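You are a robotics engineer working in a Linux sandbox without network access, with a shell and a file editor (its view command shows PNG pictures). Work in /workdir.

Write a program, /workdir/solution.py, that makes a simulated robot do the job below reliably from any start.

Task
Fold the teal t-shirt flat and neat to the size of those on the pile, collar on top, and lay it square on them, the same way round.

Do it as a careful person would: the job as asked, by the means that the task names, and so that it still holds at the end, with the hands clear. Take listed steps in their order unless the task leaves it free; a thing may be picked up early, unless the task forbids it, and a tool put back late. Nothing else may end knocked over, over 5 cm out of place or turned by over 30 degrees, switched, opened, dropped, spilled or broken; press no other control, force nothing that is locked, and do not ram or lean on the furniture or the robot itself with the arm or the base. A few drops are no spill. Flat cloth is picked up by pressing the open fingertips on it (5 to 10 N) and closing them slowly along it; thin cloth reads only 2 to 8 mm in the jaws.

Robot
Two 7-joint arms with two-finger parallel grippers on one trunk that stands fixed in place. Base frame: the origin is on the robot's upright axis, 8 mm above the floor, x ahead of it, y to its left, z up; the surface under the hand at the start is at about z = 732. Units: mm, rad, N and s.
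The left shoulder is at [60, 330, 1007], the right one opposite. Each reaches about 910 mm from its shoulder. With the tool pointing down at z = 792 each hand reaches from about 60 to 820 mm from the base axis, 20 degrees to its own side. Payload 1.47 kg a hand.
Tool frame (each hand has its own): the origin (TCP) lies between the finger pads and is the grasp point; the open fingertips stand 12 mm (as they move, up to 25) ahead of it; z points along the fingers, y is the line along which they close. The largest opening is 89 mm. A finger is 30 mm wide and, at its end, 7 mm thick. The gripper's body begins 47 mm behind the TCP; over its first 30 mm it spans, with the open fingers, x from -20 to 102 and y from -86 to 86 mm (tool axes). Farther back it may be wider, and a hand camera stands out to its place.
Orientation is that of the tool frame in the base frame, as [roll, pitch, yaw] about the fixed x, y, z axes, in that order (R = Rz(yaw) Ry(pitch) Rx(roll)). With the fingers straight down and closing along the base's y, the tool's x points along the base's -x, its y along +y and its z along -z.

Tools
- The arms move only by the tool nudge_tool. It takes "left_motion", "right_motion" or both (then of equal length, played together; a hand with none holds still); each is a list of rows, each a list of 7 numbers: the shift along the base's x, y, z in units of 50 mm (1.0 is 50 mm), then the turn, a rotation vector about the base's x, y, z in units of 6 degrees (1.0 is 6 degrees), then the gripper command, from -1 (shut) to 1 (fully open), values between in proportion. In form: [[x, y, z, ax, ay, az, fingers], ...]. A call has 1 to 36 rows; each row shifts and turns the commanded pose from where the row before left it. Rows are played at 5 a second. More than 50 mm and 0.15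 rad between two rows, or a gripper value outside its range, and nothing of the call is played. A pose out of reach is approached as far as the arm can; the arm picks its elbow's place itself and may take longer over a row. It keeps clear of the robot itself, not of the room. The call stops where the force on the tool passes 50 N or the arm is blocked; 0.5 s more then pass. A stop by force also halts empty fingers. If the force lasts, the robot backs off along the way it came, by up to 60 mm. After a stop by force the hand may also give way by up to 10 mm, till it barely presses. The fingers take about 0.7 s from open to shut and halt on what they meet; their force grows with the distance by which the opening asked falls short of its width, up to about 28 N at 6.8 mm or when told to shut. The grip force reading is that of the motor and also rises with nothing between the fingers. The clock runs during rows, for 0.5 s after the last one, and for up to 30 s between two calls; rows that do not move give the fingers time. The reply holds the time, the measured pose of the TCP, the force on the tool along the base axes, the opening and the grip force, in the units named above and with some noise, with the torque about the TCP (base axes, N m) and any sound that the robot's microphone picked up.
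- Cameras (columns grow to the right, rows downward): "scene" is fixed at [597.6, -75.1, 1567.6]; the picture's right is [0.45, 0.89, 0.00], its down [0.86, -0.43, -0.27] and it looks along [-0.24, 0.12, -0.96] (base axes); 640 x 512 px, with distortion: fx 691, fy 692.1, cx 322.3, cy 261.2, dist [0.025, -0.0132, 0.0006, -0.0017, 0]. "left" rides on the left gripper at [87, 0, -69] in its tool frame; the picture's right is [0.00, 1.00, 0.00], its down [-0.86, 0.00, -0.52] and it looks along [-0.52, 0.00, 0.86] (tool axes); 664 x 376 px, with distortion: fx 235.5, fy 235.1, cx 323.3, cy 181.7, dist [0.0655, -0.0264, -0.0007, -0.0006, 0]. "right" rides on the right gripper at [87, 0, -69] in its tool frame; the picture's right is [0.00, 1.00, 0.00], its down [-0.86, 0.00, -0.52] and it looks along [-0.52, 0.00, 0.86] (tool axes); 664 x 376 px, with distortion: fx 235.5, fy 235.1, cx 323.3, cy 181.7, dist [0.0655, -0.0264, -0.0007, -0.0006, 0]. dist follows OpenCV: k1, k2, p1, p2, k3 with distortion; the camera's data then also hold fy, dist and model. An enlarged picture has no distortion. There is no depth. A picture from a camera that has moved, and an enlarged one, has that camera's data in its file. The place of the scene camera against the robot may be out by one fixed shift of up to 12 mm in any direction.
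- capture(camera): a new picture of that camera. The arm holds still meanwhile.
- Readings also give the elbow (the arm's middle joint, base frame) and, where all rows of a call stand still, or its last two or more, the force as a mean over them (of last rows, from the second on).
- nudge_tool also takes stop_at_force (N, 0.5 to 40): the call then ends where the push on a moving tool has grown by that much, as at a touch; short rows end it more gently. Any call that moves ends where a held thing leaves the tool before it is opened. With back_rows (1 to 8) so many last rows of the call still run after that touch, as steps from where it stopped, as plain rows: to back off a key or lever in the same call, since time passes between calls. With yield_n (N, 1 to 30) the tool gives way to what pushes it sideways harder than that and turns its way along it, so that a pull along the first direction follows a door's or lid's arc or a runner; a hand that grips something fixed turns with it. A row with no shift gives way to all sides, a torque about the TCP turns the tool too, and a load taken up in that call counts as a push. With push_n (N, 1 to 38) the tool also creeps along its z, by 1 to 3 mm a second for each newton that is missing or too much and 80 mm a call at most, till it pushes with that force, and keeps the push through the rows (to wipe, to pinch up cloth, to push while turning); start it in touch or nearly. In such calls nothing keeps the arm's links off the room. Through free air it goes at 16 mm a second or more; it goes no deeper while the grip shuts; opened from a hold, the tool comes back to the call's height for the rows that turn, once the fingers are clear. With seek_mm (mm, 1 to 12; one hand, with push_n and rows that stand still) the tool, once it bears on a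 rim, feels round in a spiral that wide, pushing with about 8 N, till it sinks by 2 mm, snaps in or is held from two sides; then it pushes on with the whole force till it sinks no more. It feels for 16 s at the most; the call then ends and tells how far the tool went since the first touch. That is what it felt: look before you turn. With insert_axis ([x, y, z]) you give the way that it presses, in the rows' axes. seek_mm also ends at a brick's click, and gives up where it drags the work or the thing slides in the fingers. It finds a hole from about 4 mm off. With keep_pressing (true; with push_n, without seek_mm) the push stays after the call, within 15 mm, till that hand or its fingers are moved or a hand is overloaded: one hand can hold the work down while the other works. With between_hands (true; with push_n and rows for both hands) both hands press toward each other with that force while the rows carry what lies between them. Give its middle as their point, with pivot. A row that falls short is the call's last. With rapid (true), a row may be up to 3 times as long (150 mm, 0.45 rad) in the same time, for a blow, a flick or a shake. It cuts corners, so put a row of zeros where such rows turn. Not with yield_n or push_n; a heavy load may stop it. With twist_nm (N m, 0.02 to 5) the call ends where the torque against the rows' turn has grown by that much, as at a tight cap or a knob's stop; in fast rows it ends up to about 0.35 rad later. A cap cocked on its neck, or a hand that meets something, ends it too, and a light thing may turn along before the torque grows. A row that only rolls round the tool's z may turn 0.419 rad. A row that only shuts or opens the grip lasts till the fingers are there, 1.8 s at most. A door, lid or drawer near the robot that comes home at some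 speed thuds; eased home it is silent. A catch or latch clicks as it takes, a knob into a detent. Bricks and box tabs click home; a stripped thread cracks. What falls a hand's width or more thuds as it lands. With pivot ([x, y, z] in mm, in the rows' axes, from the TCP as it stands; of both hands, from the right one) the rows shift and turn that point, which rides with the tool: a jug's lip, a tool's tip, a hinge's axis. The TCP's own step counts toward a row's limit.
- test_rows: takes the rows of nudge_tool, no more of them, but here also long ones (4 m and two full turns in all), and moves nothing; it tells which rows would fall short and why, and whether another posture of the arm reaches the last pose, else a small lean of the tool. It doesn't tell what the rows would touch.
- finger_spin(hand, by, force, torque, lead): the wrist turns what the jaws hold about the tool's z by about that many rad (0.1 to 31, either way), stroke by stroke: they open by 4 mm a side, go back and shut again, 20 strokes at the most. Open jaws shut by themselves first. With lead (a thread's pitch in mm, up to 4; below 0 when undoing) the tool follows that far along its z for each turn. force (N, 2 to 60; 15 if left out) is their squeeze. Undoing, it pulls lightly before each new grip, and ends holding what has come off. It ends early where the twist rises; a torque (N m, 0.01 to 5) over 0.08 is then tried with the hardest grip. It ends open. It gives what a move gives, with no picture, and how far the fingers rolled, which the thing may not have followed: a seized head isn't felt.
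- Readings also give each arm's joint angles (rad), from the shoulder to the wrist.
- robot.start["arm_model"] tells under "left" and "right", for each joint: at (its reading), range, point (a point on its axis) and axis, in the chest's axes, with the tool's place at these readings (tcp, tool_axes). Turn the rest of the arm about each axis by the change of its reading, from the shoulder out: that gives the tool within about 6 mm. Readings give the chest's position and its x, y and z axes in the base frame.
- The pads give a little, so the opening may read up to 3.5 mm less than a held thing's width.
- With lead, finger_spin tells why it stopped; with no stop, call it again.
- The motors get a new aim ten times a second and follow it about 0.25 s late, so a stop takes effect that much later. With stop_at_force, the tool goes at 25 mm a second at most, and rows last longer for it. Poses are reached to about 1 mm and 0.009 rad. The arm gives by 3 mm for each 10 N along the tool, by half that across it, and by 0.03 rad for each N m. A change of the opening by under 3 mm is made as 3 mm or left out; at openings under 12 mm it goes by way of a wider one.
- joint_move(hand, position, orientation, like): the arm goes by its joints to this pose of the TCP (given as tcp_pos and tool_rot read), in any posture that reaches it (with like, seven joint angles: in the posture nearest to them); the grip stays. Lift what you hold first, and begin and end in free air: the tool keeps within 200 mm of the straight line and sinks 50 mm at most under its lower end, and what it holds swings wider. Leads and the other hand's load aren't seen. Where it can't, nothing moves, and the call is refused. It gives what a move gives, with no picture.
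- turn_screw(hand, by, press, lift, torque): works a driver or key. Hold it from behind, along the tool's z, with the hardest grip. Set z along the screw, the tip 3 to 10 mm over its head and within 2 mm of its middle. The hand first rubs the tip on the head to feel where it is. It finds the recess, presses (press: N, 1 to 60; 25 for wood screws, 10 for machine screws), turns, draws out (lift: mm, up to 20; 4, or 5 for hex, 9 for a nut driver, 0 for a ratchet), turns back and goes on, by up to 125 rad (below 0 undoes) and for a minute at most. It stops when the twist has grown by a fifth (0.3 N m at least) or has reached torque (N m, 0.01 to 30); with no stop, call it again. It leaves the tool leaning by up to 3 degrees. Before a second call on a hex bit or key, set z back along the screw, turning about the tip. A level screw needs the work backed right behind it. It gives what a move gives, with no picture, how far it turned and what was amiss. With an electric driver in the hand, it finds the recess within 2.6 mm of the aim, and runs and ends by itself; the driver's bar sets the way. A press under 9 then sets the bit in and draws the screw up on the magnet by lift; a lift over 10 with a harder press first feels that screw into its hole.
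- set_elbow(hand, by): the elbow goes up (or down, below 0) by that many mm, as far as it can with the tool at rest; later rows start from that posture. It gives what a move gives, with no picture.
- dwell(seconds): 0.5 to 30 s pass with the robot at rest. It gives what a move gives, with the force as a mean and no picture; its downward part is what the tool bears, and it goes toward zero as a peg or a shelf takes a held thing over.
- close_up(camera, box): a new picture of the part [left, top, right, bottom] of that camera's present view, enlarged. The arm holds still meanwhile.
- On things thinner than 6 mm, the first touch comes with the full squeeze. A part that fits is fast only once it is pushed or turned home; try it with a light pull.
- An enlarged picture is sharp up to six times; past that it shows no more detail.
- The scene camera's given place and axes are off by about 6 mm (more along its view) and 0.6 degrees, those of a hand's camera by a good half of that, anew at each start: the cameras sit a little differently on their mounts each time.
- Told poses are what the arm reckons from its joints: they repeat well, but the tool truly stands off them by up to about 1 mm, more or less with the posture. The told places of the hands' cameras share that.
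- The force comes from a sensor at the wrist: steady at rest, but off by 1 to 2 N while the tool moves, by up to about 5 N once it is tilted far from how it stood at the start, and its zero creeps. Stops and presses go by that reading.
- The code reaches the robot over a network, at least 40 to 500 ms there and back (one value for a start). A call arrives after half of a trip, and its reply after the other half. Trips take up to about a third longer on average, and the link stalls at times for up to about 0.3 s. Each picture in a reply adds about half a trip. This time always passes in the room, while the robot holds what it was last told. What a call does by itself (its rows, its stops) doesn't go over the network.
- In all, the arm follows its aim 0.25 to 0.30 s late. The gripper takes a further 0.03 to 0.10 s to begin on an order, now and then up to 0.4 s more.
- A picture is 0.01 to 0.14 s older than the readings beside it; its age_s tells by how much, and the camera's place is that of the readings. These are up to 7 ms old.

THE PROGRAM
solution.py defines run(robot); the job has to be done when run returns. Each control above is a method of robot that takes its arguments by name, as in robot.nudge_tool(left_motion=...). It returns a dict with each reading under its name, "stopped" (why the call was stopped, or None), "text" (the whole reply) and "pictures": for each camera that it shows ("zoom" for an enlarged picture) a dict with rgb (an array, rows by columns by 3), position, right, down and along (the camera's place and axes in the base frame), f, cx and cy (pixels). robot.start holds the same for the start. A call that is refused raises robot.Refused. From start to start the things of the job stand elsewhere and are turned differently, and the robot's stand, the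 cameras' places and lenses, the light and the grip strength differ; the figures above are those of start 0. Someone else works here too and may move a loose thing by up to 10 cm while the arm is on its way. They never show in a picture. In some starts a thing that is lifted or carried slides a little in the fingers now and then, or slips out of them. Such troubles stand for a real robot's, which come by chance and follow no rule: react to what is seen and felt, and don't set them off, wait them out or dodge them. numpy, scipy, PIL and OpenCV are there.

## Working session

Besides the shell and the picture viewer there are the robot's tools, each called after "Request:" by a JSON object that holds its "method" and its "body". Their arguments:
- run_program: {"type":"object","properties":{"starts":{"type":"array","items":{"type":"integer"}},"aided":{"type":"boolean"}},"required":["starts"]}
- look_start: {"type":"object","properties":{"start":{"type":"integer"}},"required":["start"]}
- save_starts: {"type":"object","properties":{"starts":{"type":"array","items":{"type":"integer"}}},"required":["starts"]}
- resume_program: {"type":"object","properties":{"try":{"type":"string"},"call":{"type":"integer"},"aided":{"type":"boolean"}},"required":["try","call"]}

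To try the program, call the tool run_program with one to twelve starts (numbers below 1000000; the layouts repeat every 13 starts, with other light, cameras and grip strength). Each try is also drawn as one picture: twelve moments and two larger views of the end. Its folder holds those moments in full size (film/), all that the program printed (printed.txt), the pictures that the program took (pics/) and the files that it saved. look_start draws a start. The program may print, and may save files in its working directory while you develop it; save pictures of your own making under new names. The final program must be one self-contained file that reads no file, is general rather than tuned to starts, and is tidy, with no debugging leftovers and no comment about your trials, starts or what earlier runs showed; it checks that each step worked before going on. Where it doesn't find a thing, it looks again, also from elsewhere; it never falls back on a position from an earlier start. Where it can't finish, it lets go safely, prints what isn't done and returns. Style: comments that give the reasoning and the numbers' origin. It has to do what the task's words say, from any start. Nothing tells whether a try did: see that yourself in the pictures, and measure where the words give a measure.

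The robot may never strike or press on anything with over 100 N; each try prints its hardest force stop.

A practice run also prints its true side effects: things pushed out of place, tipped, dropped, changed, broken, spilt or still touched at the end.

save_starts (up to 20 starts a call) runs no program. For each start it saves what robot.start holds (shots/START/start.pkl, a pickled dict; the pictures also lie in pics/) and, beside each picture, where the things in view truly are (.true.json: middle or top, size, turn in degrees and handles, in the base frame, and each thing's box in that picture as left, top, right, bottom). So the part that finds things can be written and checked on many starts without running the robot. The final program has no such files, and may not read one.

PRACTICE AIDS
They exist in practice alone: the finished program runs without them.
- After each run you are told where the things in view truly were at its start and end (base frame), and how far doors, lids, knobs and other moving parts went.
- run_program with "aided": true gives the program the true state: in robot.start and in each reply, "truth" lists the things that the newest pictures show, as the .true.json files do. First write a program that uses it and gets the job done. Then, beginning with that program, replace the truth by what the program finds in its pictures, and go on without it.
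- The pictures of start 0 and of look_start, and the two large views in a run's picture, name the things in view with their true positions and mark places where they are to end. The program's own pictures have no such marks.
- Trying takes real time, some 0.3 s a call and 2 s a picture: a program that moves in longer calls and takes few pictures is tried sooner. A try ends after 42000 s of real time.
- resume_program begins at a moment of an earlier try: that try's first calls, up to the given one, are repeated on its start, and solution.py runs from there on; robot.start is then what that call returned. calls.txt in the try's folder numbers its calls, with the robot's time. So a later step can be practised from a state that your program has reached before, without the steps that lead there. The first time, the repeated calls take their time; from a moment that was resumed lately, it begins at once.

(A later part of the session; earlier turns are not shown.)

```bash
cd /workdir; cat src/30_shirt.py src/40_bench.py
```

```text
# ------------------------------------------------------------------ the shirt

# A flat t-shirt's outline, in mm: across from its middle line, and along from the hem to the collar.
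HEM, ARMPIT, CUFF_LOW, CUFF_TOP, SHOULDER, NECK = np.array(
    [(152, 0), (153, 272), (193, 265), (243, 340), (140, 388), (50, 427)], float)
HALF_OUTLINE = np.array([HEM, ARMPIT, CUFF_LOW, CUFF_TOP, SHOULDER, NECK, (16, 410)])
MIRROR = np.array([-1.0, 1.0])
OUTLINE = np.vstack([HALF_OUTLINE, (HALF_OUTLINE * MIRROR)[::-1]])


def traced(polygon, step):
    """Evenly spaced points round a closed polygon."""
    ring = np.vstack([polygon, polygon[:1]])
    way = np.append(0, np.cumsum(norm(np.diff(ring, axis=0))))
    marks = np.arange(0, way[-1], step)
    return np.stack([np.interp(marks, way, ring[:, k]) for k in (0, 1)], -1)


TRACE = traced(OUTLINE, 8)
COLLAR_TRACE = TRACE[TRACE[:, 1] >= SHOULDER[1]]
BODY_TRACE = np.vstack([COLLAR_TRACE, TRACE[TRACE[:, 1] < 220]])  # the sleeves lie too variously to count

# A folded shirt like those on the pile, about its middle. The hem lies level with the shoulders' corners.
WIDTH, LENGTH = 188.0, 229.0
CORNER = np.array([WIDTH / 2, np.interp(WIDTH / 2, (NECK[0], SHOULDER[0]), (NECK[1], SHOULDER[1]))])
HALF_FOLDED = np.array([(WIDTH / 2, NECK[1] - LENGTH), CORNER, *HALF_OUTLINE[-2:]]) - (0, NECK[1] - LENGTH / 2)
FOLDED = np.vstack([HALF_FOLDED, (HALF_FOLDED * MIRROR)[::-1]])


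class Frame:
    """A garment's own axes on the table: across, and along towards its collar."""

    def __init__(self, origin, angle):
        self.origin, self.angle = np.asarray(origin, float), angle
        self.along = direction(angle)
        self.across = -leftward(self.along)

    def way(self, own):
        return np.asarray(own) @ np.array([self.across, self.along])

    def place(self, own):
        return self.origin + self.way(own)

    def own(self, place):
        return (np.asarray(place) - self.origin) @ np.array([self.across, self.along]).T


def fit_outline(edge, model, frames):
    """Slides the model's points onto an edge from several first guesses: the best frame and its mean miss."""
    tree = cKDTree(edge)

    def slid(frame, limits):
        for limit in limits:
            miss, index = tree.query(frame.place(model))
            weight = 1 / (1 + (miss / limit) ** 2) ** 2
            own, seen = (np.average(points, 0, weight) for points in (model, edge[index]))
            m = ((model - own) * weight[:, None]).T @ (edge[index] - seen)
            angle = np.arctan2(m[0, 1] - m[1, 0], m[0, 0] + m[1, 1]) + np.pi / 2
            frame = Frame(seen - Frame((0, 0), angle).way(own), angle)
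        return frame, np.minimum(tree.query(frame.place(model))[0], 30).mean()

    best, _ = min((slid(frame, (60, 60, 40, 40, 25, 25, 15, 15)) for frame in frames), key=lambda result: result[1])
    return slid(best, np.linspace(30, 10, 40))


def fit_folded(edge):
    """The frame of a folded shirt with this outline, and the mean miss."""
    centre, _, angle = cv2.minAreaRect(edge.astype(np.float32))
    return fit_outline(edge, traced(FOLDED, 5), [Frame(centre, np.radians(angle + 90 * k)) for k in range(4)])


def coloured(rgb):
    """Pixels of a strong colour other than teal."""
    hsv = cv2.cvtColor(cv2.GaussianBlur(rgb, (3, 3), 0.7), cv2.COLOR_RGB2HSV)
    return (hsv[..., 1] > 105) & (hsv[..., 2] > 70) & (tealness(rgb) < TEAL / 2)


def cloth_score(rgb):
    """Like tealness, but the chest print counts as cloth too. Also marks the print."""
    score = tealness(rgb)
    teal = opened(score > TEAL, 1)
    within = np.zeros(score.shape, np.uint8)
    if teal.any():
        cv2.fillConvexPoly(within, cv2.convexHull(np.argwhere(teal & largest(grown(teal, 3)))[:, ::-1]), 1)
    red, green, blue = cv2.split(cv2.GaussianBlur(rgb, (3, 3), 0.7).astype(np.float32))
    # Yellow, and its blend with teal, lacks blue; the orange of the pile also lacks green.
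    yellow = np.where((within > 0) & (green > 0.76 * red), (green - blue) / (green + 8), 0)
    return np.maximum(score, yellow), (yellow > 0.4) & (red > 0.9 * green)


class Sight:
    """The shirt as seen from above: what one picture shows as cloth and no other as bare."""

    def __init__(self, pictures, centre, z, half=450):
        self.top = top = Top(centre, half, 2.0)
        score = np.full((top.size, top.size), np.inf, np.float32)
        printed = np.zeros(score.shape, bool)
        for picture in pictures:
            layers = np.dstack([*cloth_score(picture["rgb"]), picture["clear"]])
            cloth, colour, clear = cv2.split(top.lay(picture, z, layers.astype(np.float32))[0])
            score = np.where(clear > 0.99, np.minimum(score, cloth), score)
            printed |= colour > 0.5
        self.unseen = np.isinf(score)
        self.mask = ndimage.binary_fill_holes(largest(opened((score > TEAL) & ~self.unseen, 1)))
        self.area = top.area(self.mask)
        if self.area < 3000:
            raise Setback("the shirt is not in view")
        self.print_area = top.area(printed & ~grown(~self.mask, 3))
        self.edge = top.outline(self.mask)
        self.centre = top.point(middle_pixel(self.mask))
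        self.whole = (grown(self.mask, 2) & self.unseen).sum() < 15
        self.rgb = np.zeros((top.size, top.size, 3), np.uint8) #D
        for p in pictures: #D
            rgb, clear = top.lay(p, z, p['rgb'], p['clear'].astype(np.float32)); self.rgb[clear > 0.99] = rgb[clear > 0.99] #D

    def inward(self, place, radius=35):
        """From a place on the edge towards the cloth round it."""
        cloth = self.top.xy[self.mask]
        return unit(cloth[norm(cloth - place) < radius].mean(0) - place)

    def nearest(self, place):
        return self.edge[np.argmin(norm(self.edge - place[:2]))]

    def edge_along(self, place, way):
        """Where a line from a place on the cloth leaves it."""
        line = place + np.arange(0, 300)[:, None] * unit(way)
        return line[np.argmin(self.top.read(self.mask, line))]

    def reach(self, frame, way, low, high):
        """How far the outline reaches along one of the frame's axes, between two marks on the other."""
        own = frame.own(self.edge)
        other = own @ np.abs(way[::-1])
        return np.max(own[(other >= low) & (other <= high)] @ way, initial=-np.inf)

    def tips(self):
        """The corners of the outline, sharpest first, each with the share of cloth in a disc round it."""
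        kernel = disc(30 / self.top.pitch).astype(np.float32)
        share = self.top.read(cv2.filter2D(self.mask.astype(np.float32), -1, kernel / kernel.sum()), self.edge)
        found = []
        for k in np.argsort(share):
            if share[k] < 0.44 and all(norm(self.edge[k] - place) > 45 for place, _ in found):
                found.append((self.edge[k], share[k]))
        return found

    def as_flat_shirt(self):
        """The frame in which the outline is most like a flat shirt's body, and the mean miss."""
        guesses = [Frame(self.centre - 220 * direction(a), a) for a in np.radians(np.arange(0, 360, 20))]
        return fit_outline(self.edge, BODY_TRACE, guesses)

    def hem(self):
        """The two corners that look most like a hem's, and how unlike they are (mm)."""
        corners = [place for place, _ in self.tips()]
        found = [(np.inf, None)]
        for a, b in itertools.permutations(corners, 2):
            width = norm(a - b)
            own = Frame((a + b) / 2, bearing(leftward(b - a))).own(self.edge)
            if not 200 < width < 335 or own[:, 1].max() < 250:
                continue
            between = own[(np.abs(own[:, 0]) < width / 2 - 20) & (own[:, 1] < 100), 1]
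            sides = np.array([np.percentile(own[np.abs(own[:, 1] - v) < 3, 0], (0, 100)) for v in (50, 100, 150)])
            # A hem is straight, and the sides run off from it parallel and about square.
            unlike = (np.abs(between).max(initial=0) + np.abs(np.diff(sides) - 2 * HEM[0]).mean() / 2
                      + np.ptp(np.diff(sides)) / 2 + np.abs(sides.mean(1)).max() / 3 + abs(width - 2 * HEM[0]) / 6)
            found.append((unlike, (a, b)))
        return min(found, key=lambda option: option[0])[::-1]


# ------------------------------------------------------------------ the bench

class Grip:
    """A pinch: the pose with the jaws open, the pose with them shut, and the held spot in tool axes."""

    def __init__(self, start, shut, spot, strain):
        self.start, self.shut, self.strain = start, shut, strain
        self.place, self.z = spot[:2], spot[2]
        self.spot = (spot - shut.point) @ shut.rot

    def pose(self, spot, turned):
        """The pose that brings the held spot there, with the tool turned from how it took hold."""
        rot = turned @ self.shut.rot
        return Pose(spot - rot @ self.spot, rot, 0)


class Bench:
    """The table, the pile on it, and the plain things the hands do there."""

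    def __init__(self, robot):
        self.robot = robot
        self.arms = Arms(robot)
        self.hands = HANDS      # those that reach the table
        self.z = 750.0          # the usual height of a table, till it is seen and felt
        self.where = None       # the shirt's last known place

    def at(self, place, height):
        return np.array([place[0], place[1], self.z + height])

    def go(self, path, **options):
        stopped = self.arms.go(path, **options)
        if stopped:
            raise Setback(stopped)

    # Finding things

    def survey(self):
        arms = self.arms
        pictures = []
        for camera, picture in self.robot.start["pictures"].items():
            clear = (arms.clear_of_fingers(camera, picture) if camera in HANDS
                     else np.ones(picture["rgb"].shape[:2], bool))
            pictures.append(dict(balanced(picture), clear=clear, camera=camera))
        blobs = [largest(opened(tealness(p["rgb"]) > TEAL, 2)) for p in pictures]
        best = int(np.argmax([blob.sum() for blob in blobs]))
        self.where = on_plane(pictures[best], middle_pixel(blobs[best]), self.z)[0]
        self.hands = tuple(h for h in HANDS if norm(self.where - arms.shoulder[h][:2]) < 1000)
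        self.settle(self.viewpoints(self.where))
        near = [arms.picture(hand) for hand in self.hands]
        if len(self.hands) == 1:
            hand = self.hands[0]
            aside = 250 * leftward(arms.outward(hand, self.where)) * (1 if hand == "left" else -1)
            self.go([({hand: arms.viewpoint(hand, self.at(self.where + aside, 520), self.at(self.where, 0))}, BRISK)])
            near.append(arms.picture(hand))
        middles = [rays(p, middle_pixel(largest(opened(tealness(p["rgb"]) > TEAL, 2))))[0] for p in near]
        heap, _ = meeting_point([p["position"] for p in near], middles)
        log('heap', heap, _) #D
        self.where, self.z = heap[:2], heap[2] - 15
        pictures = near + [p for p, blob in zip(pictures, blobs) if p["camera"] in HANDS and blob.sum() > 1500]
        self.map_table(pictures)
        self.feel_table(Sight(near, self.where, self.z))
        self.map_table(pictures)
        self.find_pile()
        self.pile_height = self.feel(self.placer, self.pile.origin, self.pile_height) - self.z
        self.go([(self.viewpoints(self.where), BRISK)])
        show('table', self.plan, self.plan.lay(near[-1], self.z, near[-1]['rgb'])[0], [self.table_edge, self.pile.place(FOLDED)]) #D

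    def settle(self, poses):
        """Takes the arms to these poses in their easiest posture. One may have to wait for the other."""
        waiting = list(poses)
        for hand in 2 * waiting:
            if hand in waiting:
                try:
                    self.arms.swing_to(hand, poses[hand])
                    waiting.remove(hand)
                except self.robot.Refused:
                    continue
        self.go([(poses, BRISK)])

    def map_table(self, pictures):
        self.plan = plan = Top(self.where, 900, 5.0)
        seen = np.zeros((plan.size, plan.size), bool)
        for picture in pictures:
            shirt = largest(opened(tealness(picture["rgb"]) > TEAL, 2))
            patch = grown(table_pixels(picture["rgb"], shirt, picture["clear"]), 3)  # blur ate the rim
            seen |= plan.lay(picture, self.z, patch.astype(np.float32))[0] > 0.5
        self.table_edge = cv2.convexHull(plan.outline(seen).astype(np.float32))[:, 0]
        self.on_table = plan.depth(plan.fill(self.table_edge))
        self.pile_height = 45.0
        colour = np.zeros_like(seen)
        for picture in pictures[:2]:
            colour |= plan.lay(picture, self.z + 35, coloured(picture["rgb"]).astype(np.float32))[0] > 0.5
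        pile = largest(opened(colour & (self.on_table > -30), 4))
        self.pile = Frame(plan.point(middle_pixel(pile)), 0)
        self.off_pile = -plan.depth(pile)
        self.placer = min(self.hands, key=lambda hand: norm(self.pile.origin - self.arms.shoulder[hand][:2]))

    def find_pile(self):
        """Measures the pile from straight above, where its height does not shift its outline."""
        hand = self.placer
        for height in (400, 520, 460, 520):
            self.go([(self.viewpoints(self.pile.origin, hand, height), BRISK)])
            picture = self.arms.picture(hand)
            top = Top(self.pile.origin, 320, 2.0)
            # The outline is that of the top shirt's rounded edges, 8 mm under its top.
            colour, = top.lay(picture, self.z + self.pile_height - 8, coloured(picture["rgb"]).astype(np.float32))
            mask = (colour > 0.5) & (self.plan.read(self.on_table, top.xy) > -30)
            mask &= grown(largest(opened(mask, 12)), 12)
            if not mask.any():
                continue
            self.pile, miss = fit_folded(top.outline(mask))
            log('pile', self.pile.origin, np.degrees(wrap(self.pile.angle)), miss, np.ptp(self.pile.own(top.outline(mask)), axis=0), _DBG.get('pile')) #D
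            self.off_pile = -self.plan.depth(self.plan.fill(self.pile.place(FOLDED)))
            if miss < 5:
                return True
        return False

    def feel(self, hand, place, height):
        """Touches what the pictures put at about this height; returns its true z."""
        above = self.arms.eased(hand, Pose(self.at(place, height + 40), tool(bearing(self.arms.outward(hand, place))), 18))
        high = self.arms.eased(hand, above.moved(100 * UP))
        self.go([({hand: high}, BRISK), ({hand: above}, 30)])
        if not self.arms.go([({hand: above.moved(-100 * UP)}, 3)], stop_at_force=4):
            raise GiveUp("the table is not where the pictures put it")
        z = self.arms.measured(hand).lowest()
        log('felt', self.z + height, z) #D
        self.go([({hand: high}, CARRY)])
        return z

    def feel_table(self, sight):
        """Finds the table's height by touching a bare place."""
        places = self.plan.xy[::4, ::4].reshape(-1, 2)
        room = np.minimum(self.room(places), cKDTree(sight.top.xy[sight.mask][::7]).query(places)[0])
        hand = self.hands[0]
        cost = (norm(places - self.arms.aim[hand].point[:2]) + 50 * self.arms.lean_needed(hand, places, self.z)
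                + 20 * np.maximum(130 - room, 0))
        self.z = self.feel(hand, places[np.argmin(cost)], 0)
        self.arms.floor = self.z + 110  # a wrist's radius, and room for the pile under it

    def room(self, places):
        """Distance from the table's edge or the pile, whichever is nearer."""
        return np.minimum(self.plan.read(self.on_table, places), self.plan.read(self.off_pile, places) - 20)

    def aside(self, hand, places):
        """A pose in which this hand is out of the way while the other works at these places."""
        side = 1 if hand == "left" else -1
        y = side * max(np.max(side * np.asarray(places)[:, 1]) + 350, 330)
        point = self.at((420, y), 400)
        return self.arms.eased(hand, Pose(point, tool(bearing(self.arms.outward(hand, point)), 0.3), WIDE))

    def viewpoints(self, place, only=None, height=520):
        """Poses that look at a place: from both sides, or with only one hand from straight above."""
        views = {}
        for hand in self.hands:
            alone = only or len(self.hands) == 1
            eye = place + (0 if alone else np.array([-40, 200 if hand == "left" else -200]))
            views[hand] = (self.aside(hand, [place]) if only == OTHER[hand]
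                           else self.arms.viewpoint(hand, self.at(eye, height), self.at(place, 0)))
        return views

    def look(self, height=4, only=None):
        """Looks at the shirt, whose edges lie at about this height, till all of it is in view."""
        for _ in range(3):
            views = self.viewpoints(self.where, only)
            if any(self.arms.cramped(hand) for hand in views):
                self.settle(views)
            elif any(norm(self.arms.aim[hand].point - pose.point) > 50 for hand, pose in views.items()):
                self.go([(views, BRISK)])
            pictures = [self.arms.picture(hand) for hand in self.hands if only != OTHER[hand]]
            sight = Sight(pictures, self.where, self.z + height)
            self.where = sight.centre
            if sight.whole:
                break
        record(self, sight, pictures[0], only or self.hands[0], height) #D
        return sight

    # Taking hold and letting go

    def grips(self, hand, place, across, opening, slack=0.0, sweep=True, height=0.0):
        """The ways to pinch at place, shutting along `across` or up to slack (rad) off it; easiest first.

        With sweep, one finger stays at the place and the other comes to it, moving along `across`.
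        Far places need a lean. The tool leans only about its closing line, so that both fingertips
        still meet the table."""
        arms = self.arms
        if (not height and self.plan.read(self.off_pile, place) < 45 or self.plan.read(self.on_table, place) < 5
                or arms.lean_needed(hand, place, self.z + height) > 90):
            return []
        outward = bearing(arms.outward(hand, place))
        found = []
        for flip, off in itertools.product((0, np.pi), np.linspace(-slack, slack, 7 if slack else 1)):
            heading = wrap(bearing(leftward(across)) + flip + off - outward)
            if abs(heading) > 2.3:  # the wrist turns 3.05 rad either way; the rest is kept for carrying
                continue
            for lean in np.radians(np.arange(-18, 49, 6)):
                rot = tool(outward + heading, lean)
                # A leaning finger touches with its rear corner, so that is what goes to the place.
                ahead = 0.7 * FINGER_HALF * np.clip(lean / 0.35, -1, 1) * direction(outward + heading)
                shut = Pose(self.at(place + ahead, 0), rot, 0).resting(self.z + height)
                travel = sweep * opening / 2 * rot[:, 1] * np.sign(rot[:2, 1] @ across)
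                start = shut.moved(-travel, opening).resting(self.z + height)
                if arms.reaches(hand, start):
                    found.append(Grip(start, shut, self.at(place, height), abs(lean) + abs(off) + abs(heading) / 20))
        return sorted(found, key=lambda grip: grip.strain)[:30]

    def edge_grips(self, edge, inward, bite, slack=0.8):
        """For each hand, the ways to take an edge: one finger holds the cloth down, the other turns it up."""
        return {hand: self.grips(hand, edge + bite * inward, inward, bite + 10, slack) for hand in self.hands}

    def held(self, hand, grip, place, height, turned=np.eye(3)):
        """The pose that holds the pinched spot there, leant as reach demands, with the camera off the table."""
        pose = grip.pose(self.at(place, height), turned)
        dip = np.arcsin(-pose.rot[2, 0]) - 0.4
        if dip > 0:
            pose.rot = swing(unit(pose.rot[:2, 0]), dip) @ pose.rot
        pose = grip.pose(self.at(place, height), self.arms.eased(hand, pose).rot @ grip.shut.rot.T)
        return pose.resting(max(pose.lowest(), self.z + min(height, 12)))

    def choose(self, spots, route):
        """The easiest grips on one or two spots that can follow a route, with the poses along it.

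        route(spot's number, grip) gives the (place, height, turn of the tool) to pass."""
        arms = self.arms

        def able(number, hand):
            for grip in spots[number].get(hand, []):
                steps = route(number, grip)
                poses = [self.held(hand, grip, *step) for step in steps]
                if all(arms.stretch(hand, pose) < arms.span + 8 for pose in poses):
                    eased = max(norm(turn_between(step[2] @ grip.shut.rot, pose.rot)) for step, pose in zip(steps, poses))
                    yield grip.strain + 0.7 * eased + (arms.stretch(hand, grip.shut) / 900) ** 2, hand, grip, poses

        choices = [choice for hands in itertools.permutations(self.hands, len(spots))
                   for choice in itertools.product(*(able(*pair) for pair in enumerate(hands)))]
        asked = 0
        for choice in sorted(choices, key=lambda choice: sum(part[0] for part in choice))[:300]:
            grips = {hand: grip for _, hand, grip, _ in choice}
            poses = [dict(zip(grips, step)) for step in zip(*(part[3] for part in choice))]
            path = self.approach(grips, poses) + [({hand: grip.start for hand, grip in grips.items()}, CARRY)]
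            path += [(step, CARRY) for step in poses]
            if arms.hands_clear(path):
                if arms.can(path):
                    log('grips', [(h, round(float(c), 2), int(np.degrees(bearing(g.shut.rot[:, 0]))), int(np.degrees(np.arcsin(g.shut.rot[2, 0])))) for c, h, g, _ in choice]) #D
                    return grips, poses
                asked += 1
                if asked == 12:
                    break
        raise Setback("the hands cannot get to the cloth there")

    def approach(self, grips, poses):
        """The path that brings the open jaws to just above the cloth, and an idle hand out of the way."""
        high = {hand: self.arms.eased(hand, grip.start.moved(90 * UP)) for hand, grip in grips.items()}
        for hand in set(self.hands) - set(grips):
            high[hand] = self.aside(hand, [self.where] + [step[OTHER[hand]].point[:2] for step in poses])
        return [(high, BRISK), ({hand: grip.start.moved(22 * UP) for hand, grip in grips.items()}, 35)]

    def pinch(self, grips, poses, thick=False):
        """Presses the open fingertips on the cloth and shuts them along it. Thick cloth is felt for."""
        arms = self.arms
        path = self.approach(grips, poses)
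        # Flat cloth is pressed with about 7 N when the fingertips are sent to the level of the table top.
        sink = dict.fromkeys(grips, -0.5)

        def pressed(hands):
            return {hand: grips[hand].start.moved(sink[hand] * UP) for hand in hands}

        if thick:
            self.go(path)
            path, feeling = [], list(grips)
            while feeling and (stopped := arms.go([(pressed(feeling), 5)], stop_at_force=5)):
                for hand in list(feeling):
                    height = arms.aim[hand].lowest() - grips[hand].z
                    if f"{OTHER[hand]} hand" not in stopped or height < 3:
                        sink[hand] = max(height - 2.5, -1.5)
                        feeling.remove(hand)
        path.append((pressed(grips), 8))
        for share in (0.25, 0.5, 0.75, 1, 1):
            path.append(({hand: grip.start.towards(grip.shut, share).resting(grip.z + sink[hand])
                          for hand, grip in grips.items()}, 20))
        self.go(path)
        self.check_hold(grips)

    def check_hold(self, hands):
        for hand in hands:
            if not self.arms.holds(hand):
                raise Setback(f"the {hand} hand has no cloth")

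    def release(self, poses, wipe, opening=26, only=None):
        """The legs that open the jaws, stroke the pinched edge flat along wipe, and rise to look."""
        wipe = np.append(wipe, 0)
        ajar = {hand: pose.moved(0.15 * wipe, opening).resting(pose.lowest()) for hand, pose in poses.items()}
        off = {hand: self.arms.eased(hand, pose.moved(0.85 * wipe)).resting(pose.lowest())
               for hand, pose in ajar.items()}
        above = {hand: self.arms.eased(hand, pose.moved(70 * UP)) for hand, pose in off.items()}
        return [(ajar, 25), (off, 15), (above, 36), (self.viewpoints(self.where, only), BRISK)]

    def let_go(self):
        """After a setback: sets down what is still held, on free table, and takes the hands up."""
        arms = self.arms
        now = {hand: arms.aim[hand] for hand in self.hands}
        holding = [hand for hand in now if arms.holds(hand) and now[hand].point[2] > self.z + 130]
        if holding:
            middle = np.mean([now[hand].point[:2] for hand in holding], 0)
            places = self.plan.xy[::4, ::4].reshape(-1, 2)
            cost = norm(places - middle) + 10 * np.maximum(240 - self.room(places), 0)
            for hand in now:
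                cost += 10 * arms.lean_needed(hand, places + now[hand].point[:2] - middle, self.z)
            shift = np.append(places[np.argmin(cost)] - middle, 0)
            over = {hand: arms.eased(hand, pose.moved(shift)) for hand, pose in now.items()}
            arms.go([(over, CARRY), ({hand: arms.eased(hand, over[hand].resting(self.z + 70)) for hand in holding}, 35)])
        ajar = {hand: arms.aim[hand].moved(3 * UP, max(arms.aim[hand].opening, 35)) for hand in now}
        above = {hand: arms.eased(hand, pose.moved(max(self.z + 180 - pose.point[2], 0) * UP)) for hand, pose in ajar.items()}
        arms.go([(ajar, 25), (above, 35)])
        arms.go([(self.viewpoints(self.where), BRISK)])
```

```bash
cd /workdir; cat src/50_job.py; cat dev/b3.sh dev/build.sh dev/variants.py dev/t_m.py dev/mock.py dev/sheet.py dev/z.py dev/last.sh
```

```text
# -------------------------------------------------------------------- the job

V = dict(u=120, jiggle=0, two=1, hemu=86, top=90, hbite=28, htilt=0.0, hend=16, fbite=26, lift=32, over=18, thick=1) #D
STRAIGHT = np.eye(3)


class Job(Bench):

    # Spreading the shirt out

    def effort(self, *places):
        """The lean, in degrees, that it takes to get a hand to each of one or two places."""
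        return np.min([sum(self.arms.lean_needed(hand, place, self.z) for hand, place in zip(hands, places))
                       for hands in itertools.permutations(self.hands, len(places))], 0)

    def places_to_lay(self, shape, span, depth, sides, later):
        """Where cloth that hangs from both hands can be laid, best first.

        Each frame starts between the hands and runs along the cloth. Seen from the right hand towards
        the left, the cloth lies to the left (side 1) or right (-1). later(place, frame) is the cost of
        what is to be done there next."""
        arms = self.arms
        places = self.plan.xy[::4, ::4].reshape(-1, 2)
        places = places[(self.room(places) > 10) & (self.effort(places) < 90)]
        found = []
        for angle, side in itertools.product(np.radians(np.arange(0, 181, 10)), sides):
            frame = Frame((0, 0), angle + side * np.pi / 2)
            cover = places[:, None] + frame.way(traced(shape, 45))
            cost = 12 * np.cos(angle) ** 4 + 3 * np.maximum(55 - self.plan.read(self.off_pile, cover).min(1), 0)
            cost += np.maximum(35 - self.plan.read(self.on_table, cover).min(1), 0) ** 2 / 25
            for hand, end in zip(HANDS, (span / 2, -span / 2)):
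                end = places + end * direction(angle)
                cost += 0.5 * arms.lean_needed(hand, end, self.z) + np.abs(norm(end - arms.shoulder[hand][:2]) - 520) / 100
                cost += 0.1 * arms.lean_needed(hand, end + depth * frame.along, self.z + depth)
            cost += later(lambda own: places + frame.way(own), frame)
            found.append((cost.min(), Frame(places[np.argmin(cost)], frame.angle), angle))
        return [option[1:] for option in sorted(found, key=lambda option: option[0])]

    def spread(self, spots, depth, where, give, thick=False):
        """Lifts the shirt by two spots, pulls them apart by up to `give`, and trails it out on the table."""
        arms = self.arms
        grips, poses = self.choose(spots, lambda _, grip: [(grip.place, 25, STRAIGHT)])
        left, right = (grips[hand].place for hand in HANDS)
        span, first, middle = norm(left - right), np.pi / 2 + wrap(bearing(left - right) - np.pi / 2), (left + right) / 2

        def pair(centre, angle, span, height):
            both = {}
            for hand, end in zip(HANDS, (span / 2, -span / 2)):
                place = centre + end * direction(angle)
                # The jaws turn with the held edge as far as the wrist can follow.
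                heading = wrap(bearing(grips[hand].shut.rot[:, 0]) - bearing(arms.outward(hand, place)))
                twist = np.clip(heading + angle - first, -2.2, 2.2) - heading
                both[hand] = self.held(hand, grips[hand], place, height, turn(UP, twist))
            return both

        for frame, angle in where(left, right)[:10]:
            start, top = frame.place((0, depth + 20)), depth + 30
            lift = [(poses[0], 30)] + [(pair(middle + (start - middle) * share, first + (angle - first) * share,
                                             span - 8, top * share ** 0.6), 60) for share in (0.33, 0.66, 1)]
            path = lift + [(pair(frame.place((0, depth * share)), angle, span, 10 + depth * share), CARRY) for share in (0.5, 0)]
            if arms.hands_clear(path) and arms.can(path):
                break
        else:
            raise Setback("there is no place in reach to lay the shirt")
        log('lay', frame.origin, np.degrees(angle), frame.along, span) #D
        self.pinch(grips, poses, thick)
        self.go(lift)
        self.check_hold(HANDS)
        # 3.5 N pulls the edge straight; a pinch holds more than 6 N.
        arms.go([(pair(start, angle, min(span + give, 520), top), 6)], stop_at_force=3.5)
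        self.check_hold(HANDS)
        span = norm(np.subtract(*(arms.aim[hand].point + arms.aim[hand].rot @ grips[hand].spot for hand in HANDS))) - 12
        log('span', span) #D
        path = [(pair(frame.place((0, along)), angle, span, height), CARRY) for along, height in
                ((0.95 * depth, depth), (0.58 * depth, 0.52 * depth), (65, 40), (0, 7))]
        if V['jiggle']: path = [(pair(start + d * frame.along, angle, span, top + h), 100) for d, h in ((0, 0), (-50, 50), (0, -10), (-50, 50), (0, 0), (0, 0), (0, 0), (0, 0), (0, 0), (0, 0))] + path #D
        self.where = frame.place((0, depth / 2))
        self.go(path + self.release(path[-1][0], -35 * frame.along))
        return frame, [path[-1][0][hand].point[:2] for hand in HANDS]

    def tip_grips(self, sight, tip):
        inward = sight.inward(tip)
        return {hand: self.grips(hand, tip + 16 * inward, leftward(inward), 50, 1.35, sweep=False) for hand in self.hands}

    def by_tips(self, sight, laid):
        """Opens a shapeless shirt by two corners. What hung lowest last time is a true end of the shirt."""
        tips = [tip for tip, _ in sight.tips() if self.effort(tip) < 45 and self.room(tip) > 0]
        pairs = list(itertools.permutations(tips, 2))
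        if laid:
            frame, ends = laid
            pairs.sort(key=lambda pair: norm(pair[1] - max(ends, key=lambda end: norm(end - pair[0])))
                       - frame.own(pair[0])[1])
        else:
            pairs.sort(key=lambda pair: -norm(pair[0] - pair[1]))
        pairs = [pair for pair in pairs if norm(pair[0] - pair[1]) > 120 and self.effort(*pair) < 70]
        if not pairs:
            raise Setback("no two corners of the shirt are in reach")
        shape = np.array([(-220, -10), (220, -10), (190, 340), (-190, 340)])

        def later(place, _):
            return 0.5 * self.effort(place((-150, 320)), place((150, 320)))

        return self.spread([self.tip_grips(sight, tip) for tip in pairs[0]], 370,
                           lambda *_: self.places_to_lay(shape, 380, 370, (1, -1), later), 260, thick=True)

    def by_hem(self, sight, a, b):
        """Lays the shirt out by its hem, which brings the shoulders to light."""
        line = unit(b - a)
        inward = leftward(line)
        spots = [self.edge_grips(sight.edge_along(place + 45 * inward, -inward), inward, 20)
                 for place in (a + 22 * line, b - 22 * line)]

        def later(place, _):
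            return 0.7 * self.effort(place(SHOULDER), place(SHOULDER * MIRROR))

        return self.spread(spots, NECK[1], lambda *_: self.places_to_lay(OUTLINE, 256, NECK[1], (1, -1), later), 70)

    def by_shoulders(self, sight, shirt):
        """Hung by its shoulders, the shirt loses its twists. It is laid face down, placed for folding."""
        hold = np.array([V['u'], np.interp(V['u'], (NECK[0], SHOULDER[0]), (NECK[1], SHOULDER[1]))])
        spots = [self.edge_grips(sight.edge_along(shirt.place((u, 330)), shirt.along), shirt.way(unit((-u / 330, -1))), 18)
                 for u in (hold[0], -hold[0])]
        face_up = sight.print_area > 1000

        def later(place, frame):
            def spot(u, v):
                return place((u, hold[1] - v))
            cost = 0.5 * (self.effort(spot(72, 390), spot(-72, 390)) + self.effort(spot(72, -20), spot(-72, -20)))
            cost += sum(0.3 * self.effort(spot(side * HEM[0], 30), spot(side * 225, 325)) for side in (1, -1))
            cost += 0.7 * self.arms.lean_needed(self.placer, spot(0, 200), self.z)
            # The folded shirt will leave in the collar's direction, to get behind the pile.
            onward = bearing(self.pile.place((0, 330)) - spot(0, 60))
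            return cost + 12 * np.abs(wrap(onward - frame.angle - np.pi))

        def where(left, right):
            side = np.sign(leftward(left - right) @ shirt.along) * (1 if face_up else -1)
            return self.places_to_lay((0, hold[1]) - OUTLINE, 2 * hold[0], hold[1], [side], later)

        return self.spread(spots, hold[1], where, 50)

    def flatten(self):
        """Gets the shirt flat and face down; returns the sight of it and its frame."""
        laid = last = None
        for _ in range(12):
            sight = self.look()
            shirt, miss = sight.as_flat_shirt()
            if last == self.by_hem and miss > 9.5:
                shirt, _ = fit_outline(sight.edge, BODY_TRACE, [laid[0]])
            collar, collar_miss = fit_outline(sight.edge, COLLAR_TRACE, [shirt])
            corners, unlike = sight.hem()
            log('flat?', miss, collar_miss, unlike) #D
            if last == self.by_shoulders and miss < 5 + _ * 0.4 and sight.print_area < 300:
                return sight, shirt
            if miss < 9.5 or last == self.by_hem and collar_miss < 7 and sight.area > 105000:
                step, marks = self.by_shoulders, [collar]
            elif unlike < 62 and last != self.by_hem:
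                step, marks = self.by_hem, corners
            else:
                step, marks = self.by_tips, [laid]
            _DBG['name'] = step.__name__[3:]; log(step.__name__) #D
            try:
                laid, last = step(sight, *marks), step
            except Setback as setback:
                log('setback', setback) #D
                self.let_go()
                laid = last = None
        raise GiveUp("the shirt would not lie flat")

    # Folding

    def fold(self, spots, creases, way, top, end, tilt, wipe):
        """Carries spots along `way`, each to its mirror image in its crease, and strokes them down there."""
        def route(number, grip):
            radius = (creases[number] - grip.place) @ way
            height = min(top, 15 + 0.55 * radius if top < 80 else top)
            return [(grip.place + 2 * radius * share * way, rise * height + (1 - rise) * end[number] * (share > 0.5),
                     swing(-way, tilt * min(1, 1.5 * share)))
                    for share, rise in ((0.04, 0.3), (0.15, 0.7), (0.35, 1), (0.65, 1), (0.85, 0.7), (0.96, 0.3), (1, 0))]

        grips, poses = self.choose(spots, route)
        self.pinch(grips, poses)
        self.go([(step, 35) for step in poses[:5]])
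        self.check_hold(grips)
        if top != 75: [cv2.imwrite(f"z{_DBG['n']:02d}_mid{h}.jpg", self.arms.picture(h)['rgb'][..., ::-1]) for h in grips] #D
        self.go([(step, 30) for step in poses[5:]] + self.release(poses[-1], wipe * way))

    def fold_sides(self, sight, shirt):
        for side in (1, -1):
            out = side * shirt.across
            own = shirt.own(sight.edge)
            cuff = sight.edge[np.argmax(side * own[:, 0] * (own[:, 1] > 230))]
            edges = [sight.edge_along(shirt.place((side * 110, 35)), out),
                     sight.edge_along(cuff - 45 * out - 10 * shirt.along, out)]
            log('side', [shirt.own(e).round() for e in edges]) #D
            spots = [self.edge_grips(edge, -out, 17) for edge in edges]
            creases = [shirt.place((side * u, 0)) for u in (V['hemu'], 94)]
            ends = [7, 9 if side > 0 else 13]
            self.where = shirt.place((0, 215))
            try:
                if not V['two']: raise Setback('one') #D
                self.fold(spots, creases, -out, 75, ends, 0.5, 28)
            except Setback as setback:
                log('side', setback) #D
                if 'cannot get' not in str(setback) and str(setback) != 'one': raise #D
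                for k in (0, 1):
                    self.fold(spots[k:k + 1], creases[k:], -out, 75, ends[k:], 0.5, 28)
            _DBG['name'] = f'side{side}' #D
            sight = self.look(6)
            log('widths', [[round(sight.reach(shirt, (s, 0), v - 10, v + 10)) for v in (15, 100, 200, 300, 385)] for s in (1, -1)]) #D
        return sight

    def fold_in_half(self, sight, shirt):
        hem = -sight.reach(shirt, (0, -1), -50, 50)
        edges = [sight.edge_along(shirt.place((side * (sight.reach(shirt, (side, 0), 360, 390) - 22), 350)), shirt.along)
                 for side in (1, -1)]
        log('half', hem, [shirt.own(e).round() for e in edges]) #D
        crease = shirt.place((0, (hem - V['over'] + CORNER[1]) / 2 + 5))
        self.where = shirt.place((0, 90))
        self.fold([self.edge_grips(edge, -shirt.along, V['hbite']) for edge in edges], [crease] * 2, -shirt.along,
                  V['top'], [V['hend']] * 2, V['htilt'], 38)
        _DBG['name'] = 'half' #D
        return self.look(10)

    # Putting it on the pile

    def track(self, head, heading, goal):
        """The way for the held fold, as (place, heading), on which the shirt follows like a trailer.

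        Dragged cloth swings about a point some 140 mm behind the hand. That point is led on a smooth
        curve to behind the pile, so that the shirt climbs the pile straight and from its collar end."""
        t = np.linspace(0, 1, 150)[:, None]
        trail = 140
        start = head - trail * direction(heading)
        body = traced(FOLDED + (0, LENGTH / 2), 60)
        options = []
        for behind, lead, run_in in itertools.product((290, 260, 230, 200), (15, 60, 130, 220), (15, 60, 120, 200, 300)):
            marks = [start, start + lead * direction(heading), self.pile.place((0, behind + run_in)), self.pile.place((0, behind))]
            curve = sum(weight * t ** k * (1 - t) ** (3 - k) * mark for k, (weight, mark) in enumerate(zip((1, 3, 3, 1), marks)))
            angles = np.unwrap([heading, *bearing(curve[2:] - curve[:-2]), self.pile.angle + np.pi])
            ways = direction(angles)
            heads = curve + trail * ways
            cover = heads[:, None] - body[:, 1:] * ways[:, None] + body[:, :1] * leftward(ways)[:, None]
            cost = (np.abs(np.diff(angles)).sum() + norm(np.diff(heads, axis=0)).sum() / 800
                    + max(20 - self.plan.read(self.off_pile, cover).min(), 0) / 15
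                    + max(-self.plan.read(self.on_table, cover).min() - 20, 0) / 30
                    + (self.arms.lean_needed(self.placer, heads, self.z + 30).max() / 28) ** 2)
            options.append((cost, heads, angles, (behind, lead, run_in)))
        cost, heads, angles, which = min(options, key=lambda option: option[0])
        log('track', cost, which, np.degrees(angles[-1] - angles[0])) #D
        heads, angles = np.vstack([heads, goal]), np.append(angles, angles[-1])
        way = np.append(0, np.cumsum(norm(np.diff(heads, axis=0))))
        marks = np.linspace(0, way[-1], 25)[1:]
        return [(np.array([np.interp(mark, way, heads[:, k]) for k in (0, 1)]), np.interp(mark, way, angles)) for mark in marks]

    def put_on_pile(self, shirt):
        hand = self.placer
        self.find_pile()
        _DBG['name'] = 'packet' #D
        sight = self.look(10, hand)
        packet, miss = fit_outline(sight.edge, traced(FOLDED, 5), [Frame(sight.centre, shirt.angle + np.pi)])
        near = packet.own(sight.edge)[:, 1].min()
        sides = [sight.reach(packet, (side, 0), near + 20, near + 70) for side in (1, -1)]
        edge = sight.edge_along(packet.place(((sides[0] - sides[1]) / 2, 0)), -packet.along)
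        length = np.ptp(packet.own(sight.edge)[:, 1])
        log('packet', miss, sides, length, shirt.own(edge)) #D
        goal = self.pile.place((0, V['fbite'] - 10 - length / 2))
        track = self.track(edge + V['fbite'] * packet.along, packet.angle + np.pi, goal)

        def route(_, grip):
            steps = []
            for place, heading in track:
                ends = place + np.outer((-1, -0.5, 0, 0.5, 1), WIDTH / 2 * leftward(direction(heading)))
                gap = self.plan.read(self.off_pile, ends).min()
                height = min(np.interp(gap, (30, 80), (self.pile_height + V['lift'], 20)),
                             self.pile_height + 7 + 0.45 * norm(place - goal))
                steps.append((place, height, turn(UP, heading - packet.angle - np.pi)))
            return steps

        grips, poses = self.choose([{hand: self.edge_grips(edge, packet.along, V['fbite'], 0.3)[hand]}], route)
        self.pinch(grips, poses, thick=V['thick'])
        self.go([(step, 32) for step in poses])
        self.check_hold(grips)
        self.where = self.pile.origin
        self.go(self.release(poses[-1], -30 * self.pile.along, 30, hand))
        _DBG['name'] = 'placed' #D
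        sight = self.look(self.pile_height + 10, hand)
        own = self.pile.own(sight.edge)
        log('placed', own.min(0), own.max(0)) #D
        side_view(self, hand) #D


def run(robot):
    V.update(VARIANTS.get(round(10 * robot.start['pictures']['scene']['position'][0]), {})); log('variant', V) #D
    job = Job(robot)
    try:
        job.survey()
        sight, shirt = job.flatten()
        sight = job.fold_sides(sight, shirt)
        job.fold_in_half(sight, shirt)
        job.put_on_pile(shirt)
    except (Setback, GiveUp) as trouble:
        import traceback; log(traceback.format_exc()) #D
        job.let_go()
        print("Not done:", trouble)
cd /workdir; dev/build.sh 00_head.py 05_dbg.py 10_see.py 20_arms.py 30_shirt.py 40_bench.py 50_job.py
#!/bin/bash
cd /workdir; cat "${@/#/src/}" > solution.py; python3 -m py_compile solution.py && wc -l solution.py
import pickle,sys
def add(starts,variants):
    d={round(10*pickle.load(open(f'/workdir/shots/{s}/start.pkl','rb'))['pictures']['scene']['position'][0]):v for s,v in zip(starts,variants)}
    assert len(d)==len(starts)
    s=open('/workdir/solution.py').read().replace('VARIANTS = {}','VARIANTS = '+repr(d)); open('/workdir/solution.py','w').write(s)
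import sys; sys.path.insert(0,'/workdir/dev'); from mock import *
J=S.Job; orig={k:getattr(J,k) for k in ('spread','fold','track')}
for n in map(int,sys.argv[1:]):
    m=Mock(n); st={}
    def spread(self,spots,depth,where,give,thick=False):
        r=orig['spread'](self,spots,depth,where,give,thick); f=r[0]
        if thick: f=S.Frame(f.place((0,290)),f.angle+np.pi); m.shirt=[f.place(np.minimum(S.OUTLINE,(999,290)))]
        else:
            if depth<420: f=S.Frame(f.place((0,depth)),f.angle+np.pi)
            m.shirt=[f.place(S.OUTLINE)]
        st['f']=f; st['lim']=[-999,999]; return r
    def fold(self,spots,creases,way,*a,**k):
        r=orig['fold'](self,spots,creases,way,*a,**k); f=st['f']; d=way@f.across
        if abs(d)>0.7:
            st['lim'][int(d<0)]=-94*np.sign(d); m.shirt=[f.place(np.clip(S.traced(S.OUTLINE,5),(st['lim'][0],-9),(st['lim'][1],999)))]
        else: m.shirt=[S.Frame(f.place((0,90)),f.angle+np.pi).place(S.FOLDED)]
        return r
    def track(self,*a):
        m.shirt=[]; m.placed=[m.pf.place(S.FOLDED)]; return orig['track'](self,*a)
    J.spread,J.fold,J.track=spread,fold,track; S.log('START',n); S.run(m)
"""A stand-in robot without physics, to catch slips of the pen before a real try."""
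import sys,pickle,json,os,numpy as np,cv2
from scipy.spatial.transform import Rotation as Rot
sys.path.insert(0,'/workdir'); import solution as S
TABLE={0:((660,0),-7),1:((660,-50),3),2:((320,-855),-91),3:((505,-70),-1),4:((690,-20),4),5:((640,-70),4),6:((565,20),4),7:((640,-130),-1),8:((770,-70),1),9:((625,-50),-2),10:((700,-200),-7),11:((585,70),2),12:((680,-25),-3),13:((520,-290),-7)}
class Mock:
    class Refused(Exception): pass
    def __init__(s,n):
        s.start=pickle.load(open(f'/workdir/shots/{n}/start.pkl','rb')); s.st={k:v for k,v in s.start.items() if k not in('pictures','arm_model')}
        T={}
        for c in ('scene','left','right'):
            for o in json.load(open(f'/workdir/shots/{n}/pics/000_{c}.true.json'))['things']: T[o['name']]=o
        t=T['teal t-shirt']; s.z=t['neck'][2]-2; s.truth=dict(t); s.shirt=[np.array(t['corners'])[:,:2]]
        p=T.get('folded orange t-shirt',dict(centre=[-50,-720],yaw=-190)); s.pf=S.Frame(p['centre'][:2],np.radians(p['yaw']+90))
        s.pile=s.pf.place(np.array([(-94,-114),(94,-114),(94,94),(48,114),(25,98),(-25,98),(-48,114),(-94,94)]))
        c,a=TABLE[n if n in TABLE else n%13]; s.table=S.Frame(c,np.radians(a)).place(np.array([(-600,-340),(600,-340),(600,340),(-600,340)]))
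        s.st['text']=''
    def nudge_tool(s,**k):
        s.st=dict(s.st,stopped=None)
        L={len(k[h+'_motion']) for h in S.HANDS if h+'_motion' in k}; assert len(L)==1 and 1<=max(L)<=36
        for i in range(max(L)):
            s.st['time']+=0.2
            for h in S.HANDS:
                if h+'_motion' not in k: continue
                r=np.array(k[h+'_motion'][i]); m=3 if k.get('rapid') else 1
                assert np.linalg.norm(r[:3])<=m and np.radians(np.linalg.norm(r[3:6])*6)<=0.15*m and abs(r[6])<=1,r
                s.st[h+'_tcp_pos']=list(s.st[h+'_tcp_pos']+r[:3]*50); R=Rot.from_rotvec(np.radians(r[3:6]*6))*Rot.from_euler('xyz',s.st[h+'_tool_rot'])
                s.st[h+'_tool_rot']=list(R.as_euler('xyz')); s.st[h+'_gripper_width']=max(3,(r[6]+1)*44.5)
                low=S.Pose(s.st[h+'_tcp_pos']+R.as_matrix()@S.TIP,R.as_matrix(),s.st[h+'_gripper_width']).lowest()
                if low<s.z and 'stop_at_force' in k:
                    s.st[h+'_tcp_pos'][2]+=s.z-low; s.st['stopped']=f'stopped ({h} hand)'; return s.st
                assert low>s.z-5,(h,low,s.z)
        return s.st
    def joint_move(s,hand,position,orientation,like): s.st=dict(s.st,**{hand+'_tcp_pos':position,hand+'_tool_rot':orientation}); return s.st
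    def test_rows(s,**k): return dict(text='every row is in reach')
    def capture(s,camera,name=None):
        p=dict(s.start['pictures'][camera])
        if camera!='scene':
            R=Rot.from_euler('xyz',s.st[camera+'_tool_rot']).as_matrix()
            p.update(position=s.st[camera+'_tcp_pos']+R@S.LENS,right=R@[0,1,0],down=R@[-.856,0,-.517],along=R@[-.517,0,.856])
        im=np.full(p['rgb'].shape,(70,60,50),np.uint8)
        for poly,z,col in [(s.table,0,(170,170,170))]+[(q,4,(45,125,110)) for q in s.shirt]+[(s.pile,38,(230,130,50))]+[(q,55,(45,125,110)) for q in getattr(s,'placed',[])]:
            q=S.traced(poly,8); px=S.project(p,np.c_[q,np.full(len(q),s.z+z)]); px=px[px[:,0]>-5000]
            if len(px)>2: cv2.fillPoly(im,[np.rint(px*8).astype(np.int32)],col,cv2.LINE_AA,3)
        p['rgb']=im; return dict(s.st,pictures={name or camera:p},truth=[s.truth])
    def close_up(s,camera,box): return s.capture(camera,'zoom')
import sys,glob,re,os; sys.path.insert(0,'dev')
from mont import *
# sheet.py RUN pattern scale [starts] : one row per start
run,pat,scale=sys.argv[1],sys.argv[2],float(sys.argv[3])
dirs=sorted(glob.glob(f'runs/{run}_*'),key=lambda d:int(re.findall(r'start(\d+)',d)[0]))
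if len(sys.argv)>4 and sys.argv[4]!='-': dirs=[d for d in dirs if re.findall(r'start(\d+)',d)[0] in sys.argv[4].split(',')]
cols=int(sys.argv[5]) if len(sys.argv)>5 else 0
half=int(os.environ.get('HALF',170))
def crop(f):
    im=cv2.imread(f); b,g,r=cv2.split(im.astype(float)); m=((np.minimum(b,g)-r)/(np.maximum(b,g)+8)>0.3)&(g>50)
    c=np.argwhere(m); c=((np.percentile(c,1,0)+np.percentile(c,99,0))/2).astype(int) if len(c) else np.array(im.shape[:2])//2
    im=cv2.copyMakeBorder(im,half,half,half,half,0); return im[c[0]:c[0]+2*half,c[1]:c[1]+2*half]
rows=[[f for f in sorted(glob.glob(d+'/v*.jpg')) if re.search(pat,os.path.basename(f))] for d in dirs]
n=max(map(len,rows)); ims=[];lab=[]
for d,r in zip(dirs,rows):
    for k in range(len(r) if cols else n):
        ims.append(crop(r[k]) if k<len(r) else np.zeros((10,10,3),np.uint8)); lab.append(re.findall(r'start(\d+)',d)[0]+' '+os.path.basename(r[k])[1:-4] if k<len(r) else '')
mont(ims,cols or n,'view/o.png',scale,lab)
import sys,glob,re,os; sys.path.insert(0,'/workdir/dev')
from mont import *
# z.py 'run dir glob' regex scale cols
fs=[f for d in sorted(glob.glob('/workdir/runs/'+sys.argv[1]),key=lambda d:(d.split('/')[-1][:3],int(re.findall(r'start(\d+)',d)[0]))) for f in sorted(glob.glob(d+'/z*.jpg')) if re.search(sys.argv[2],os.path.basename(f))]
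mont(fs,int(sys.argv[4]),'/workdir/view/o.png',float(sys.argv[3]),[f.split('/')[-2].replace('start','')+' '+os.path.basename(f)[1:-4] for f in fs])
cd /workdir; d=$(ls -d runs/0* | tail -1); echo $d
python3 dev/z.py $(basename $d) "${1:-.}" ${2:-0.8} ${3:-2}
cut -c1-200 $d/log.txt | grep -vE "truth|\]   l "; grep truth $d/log.txt | tail -1
```

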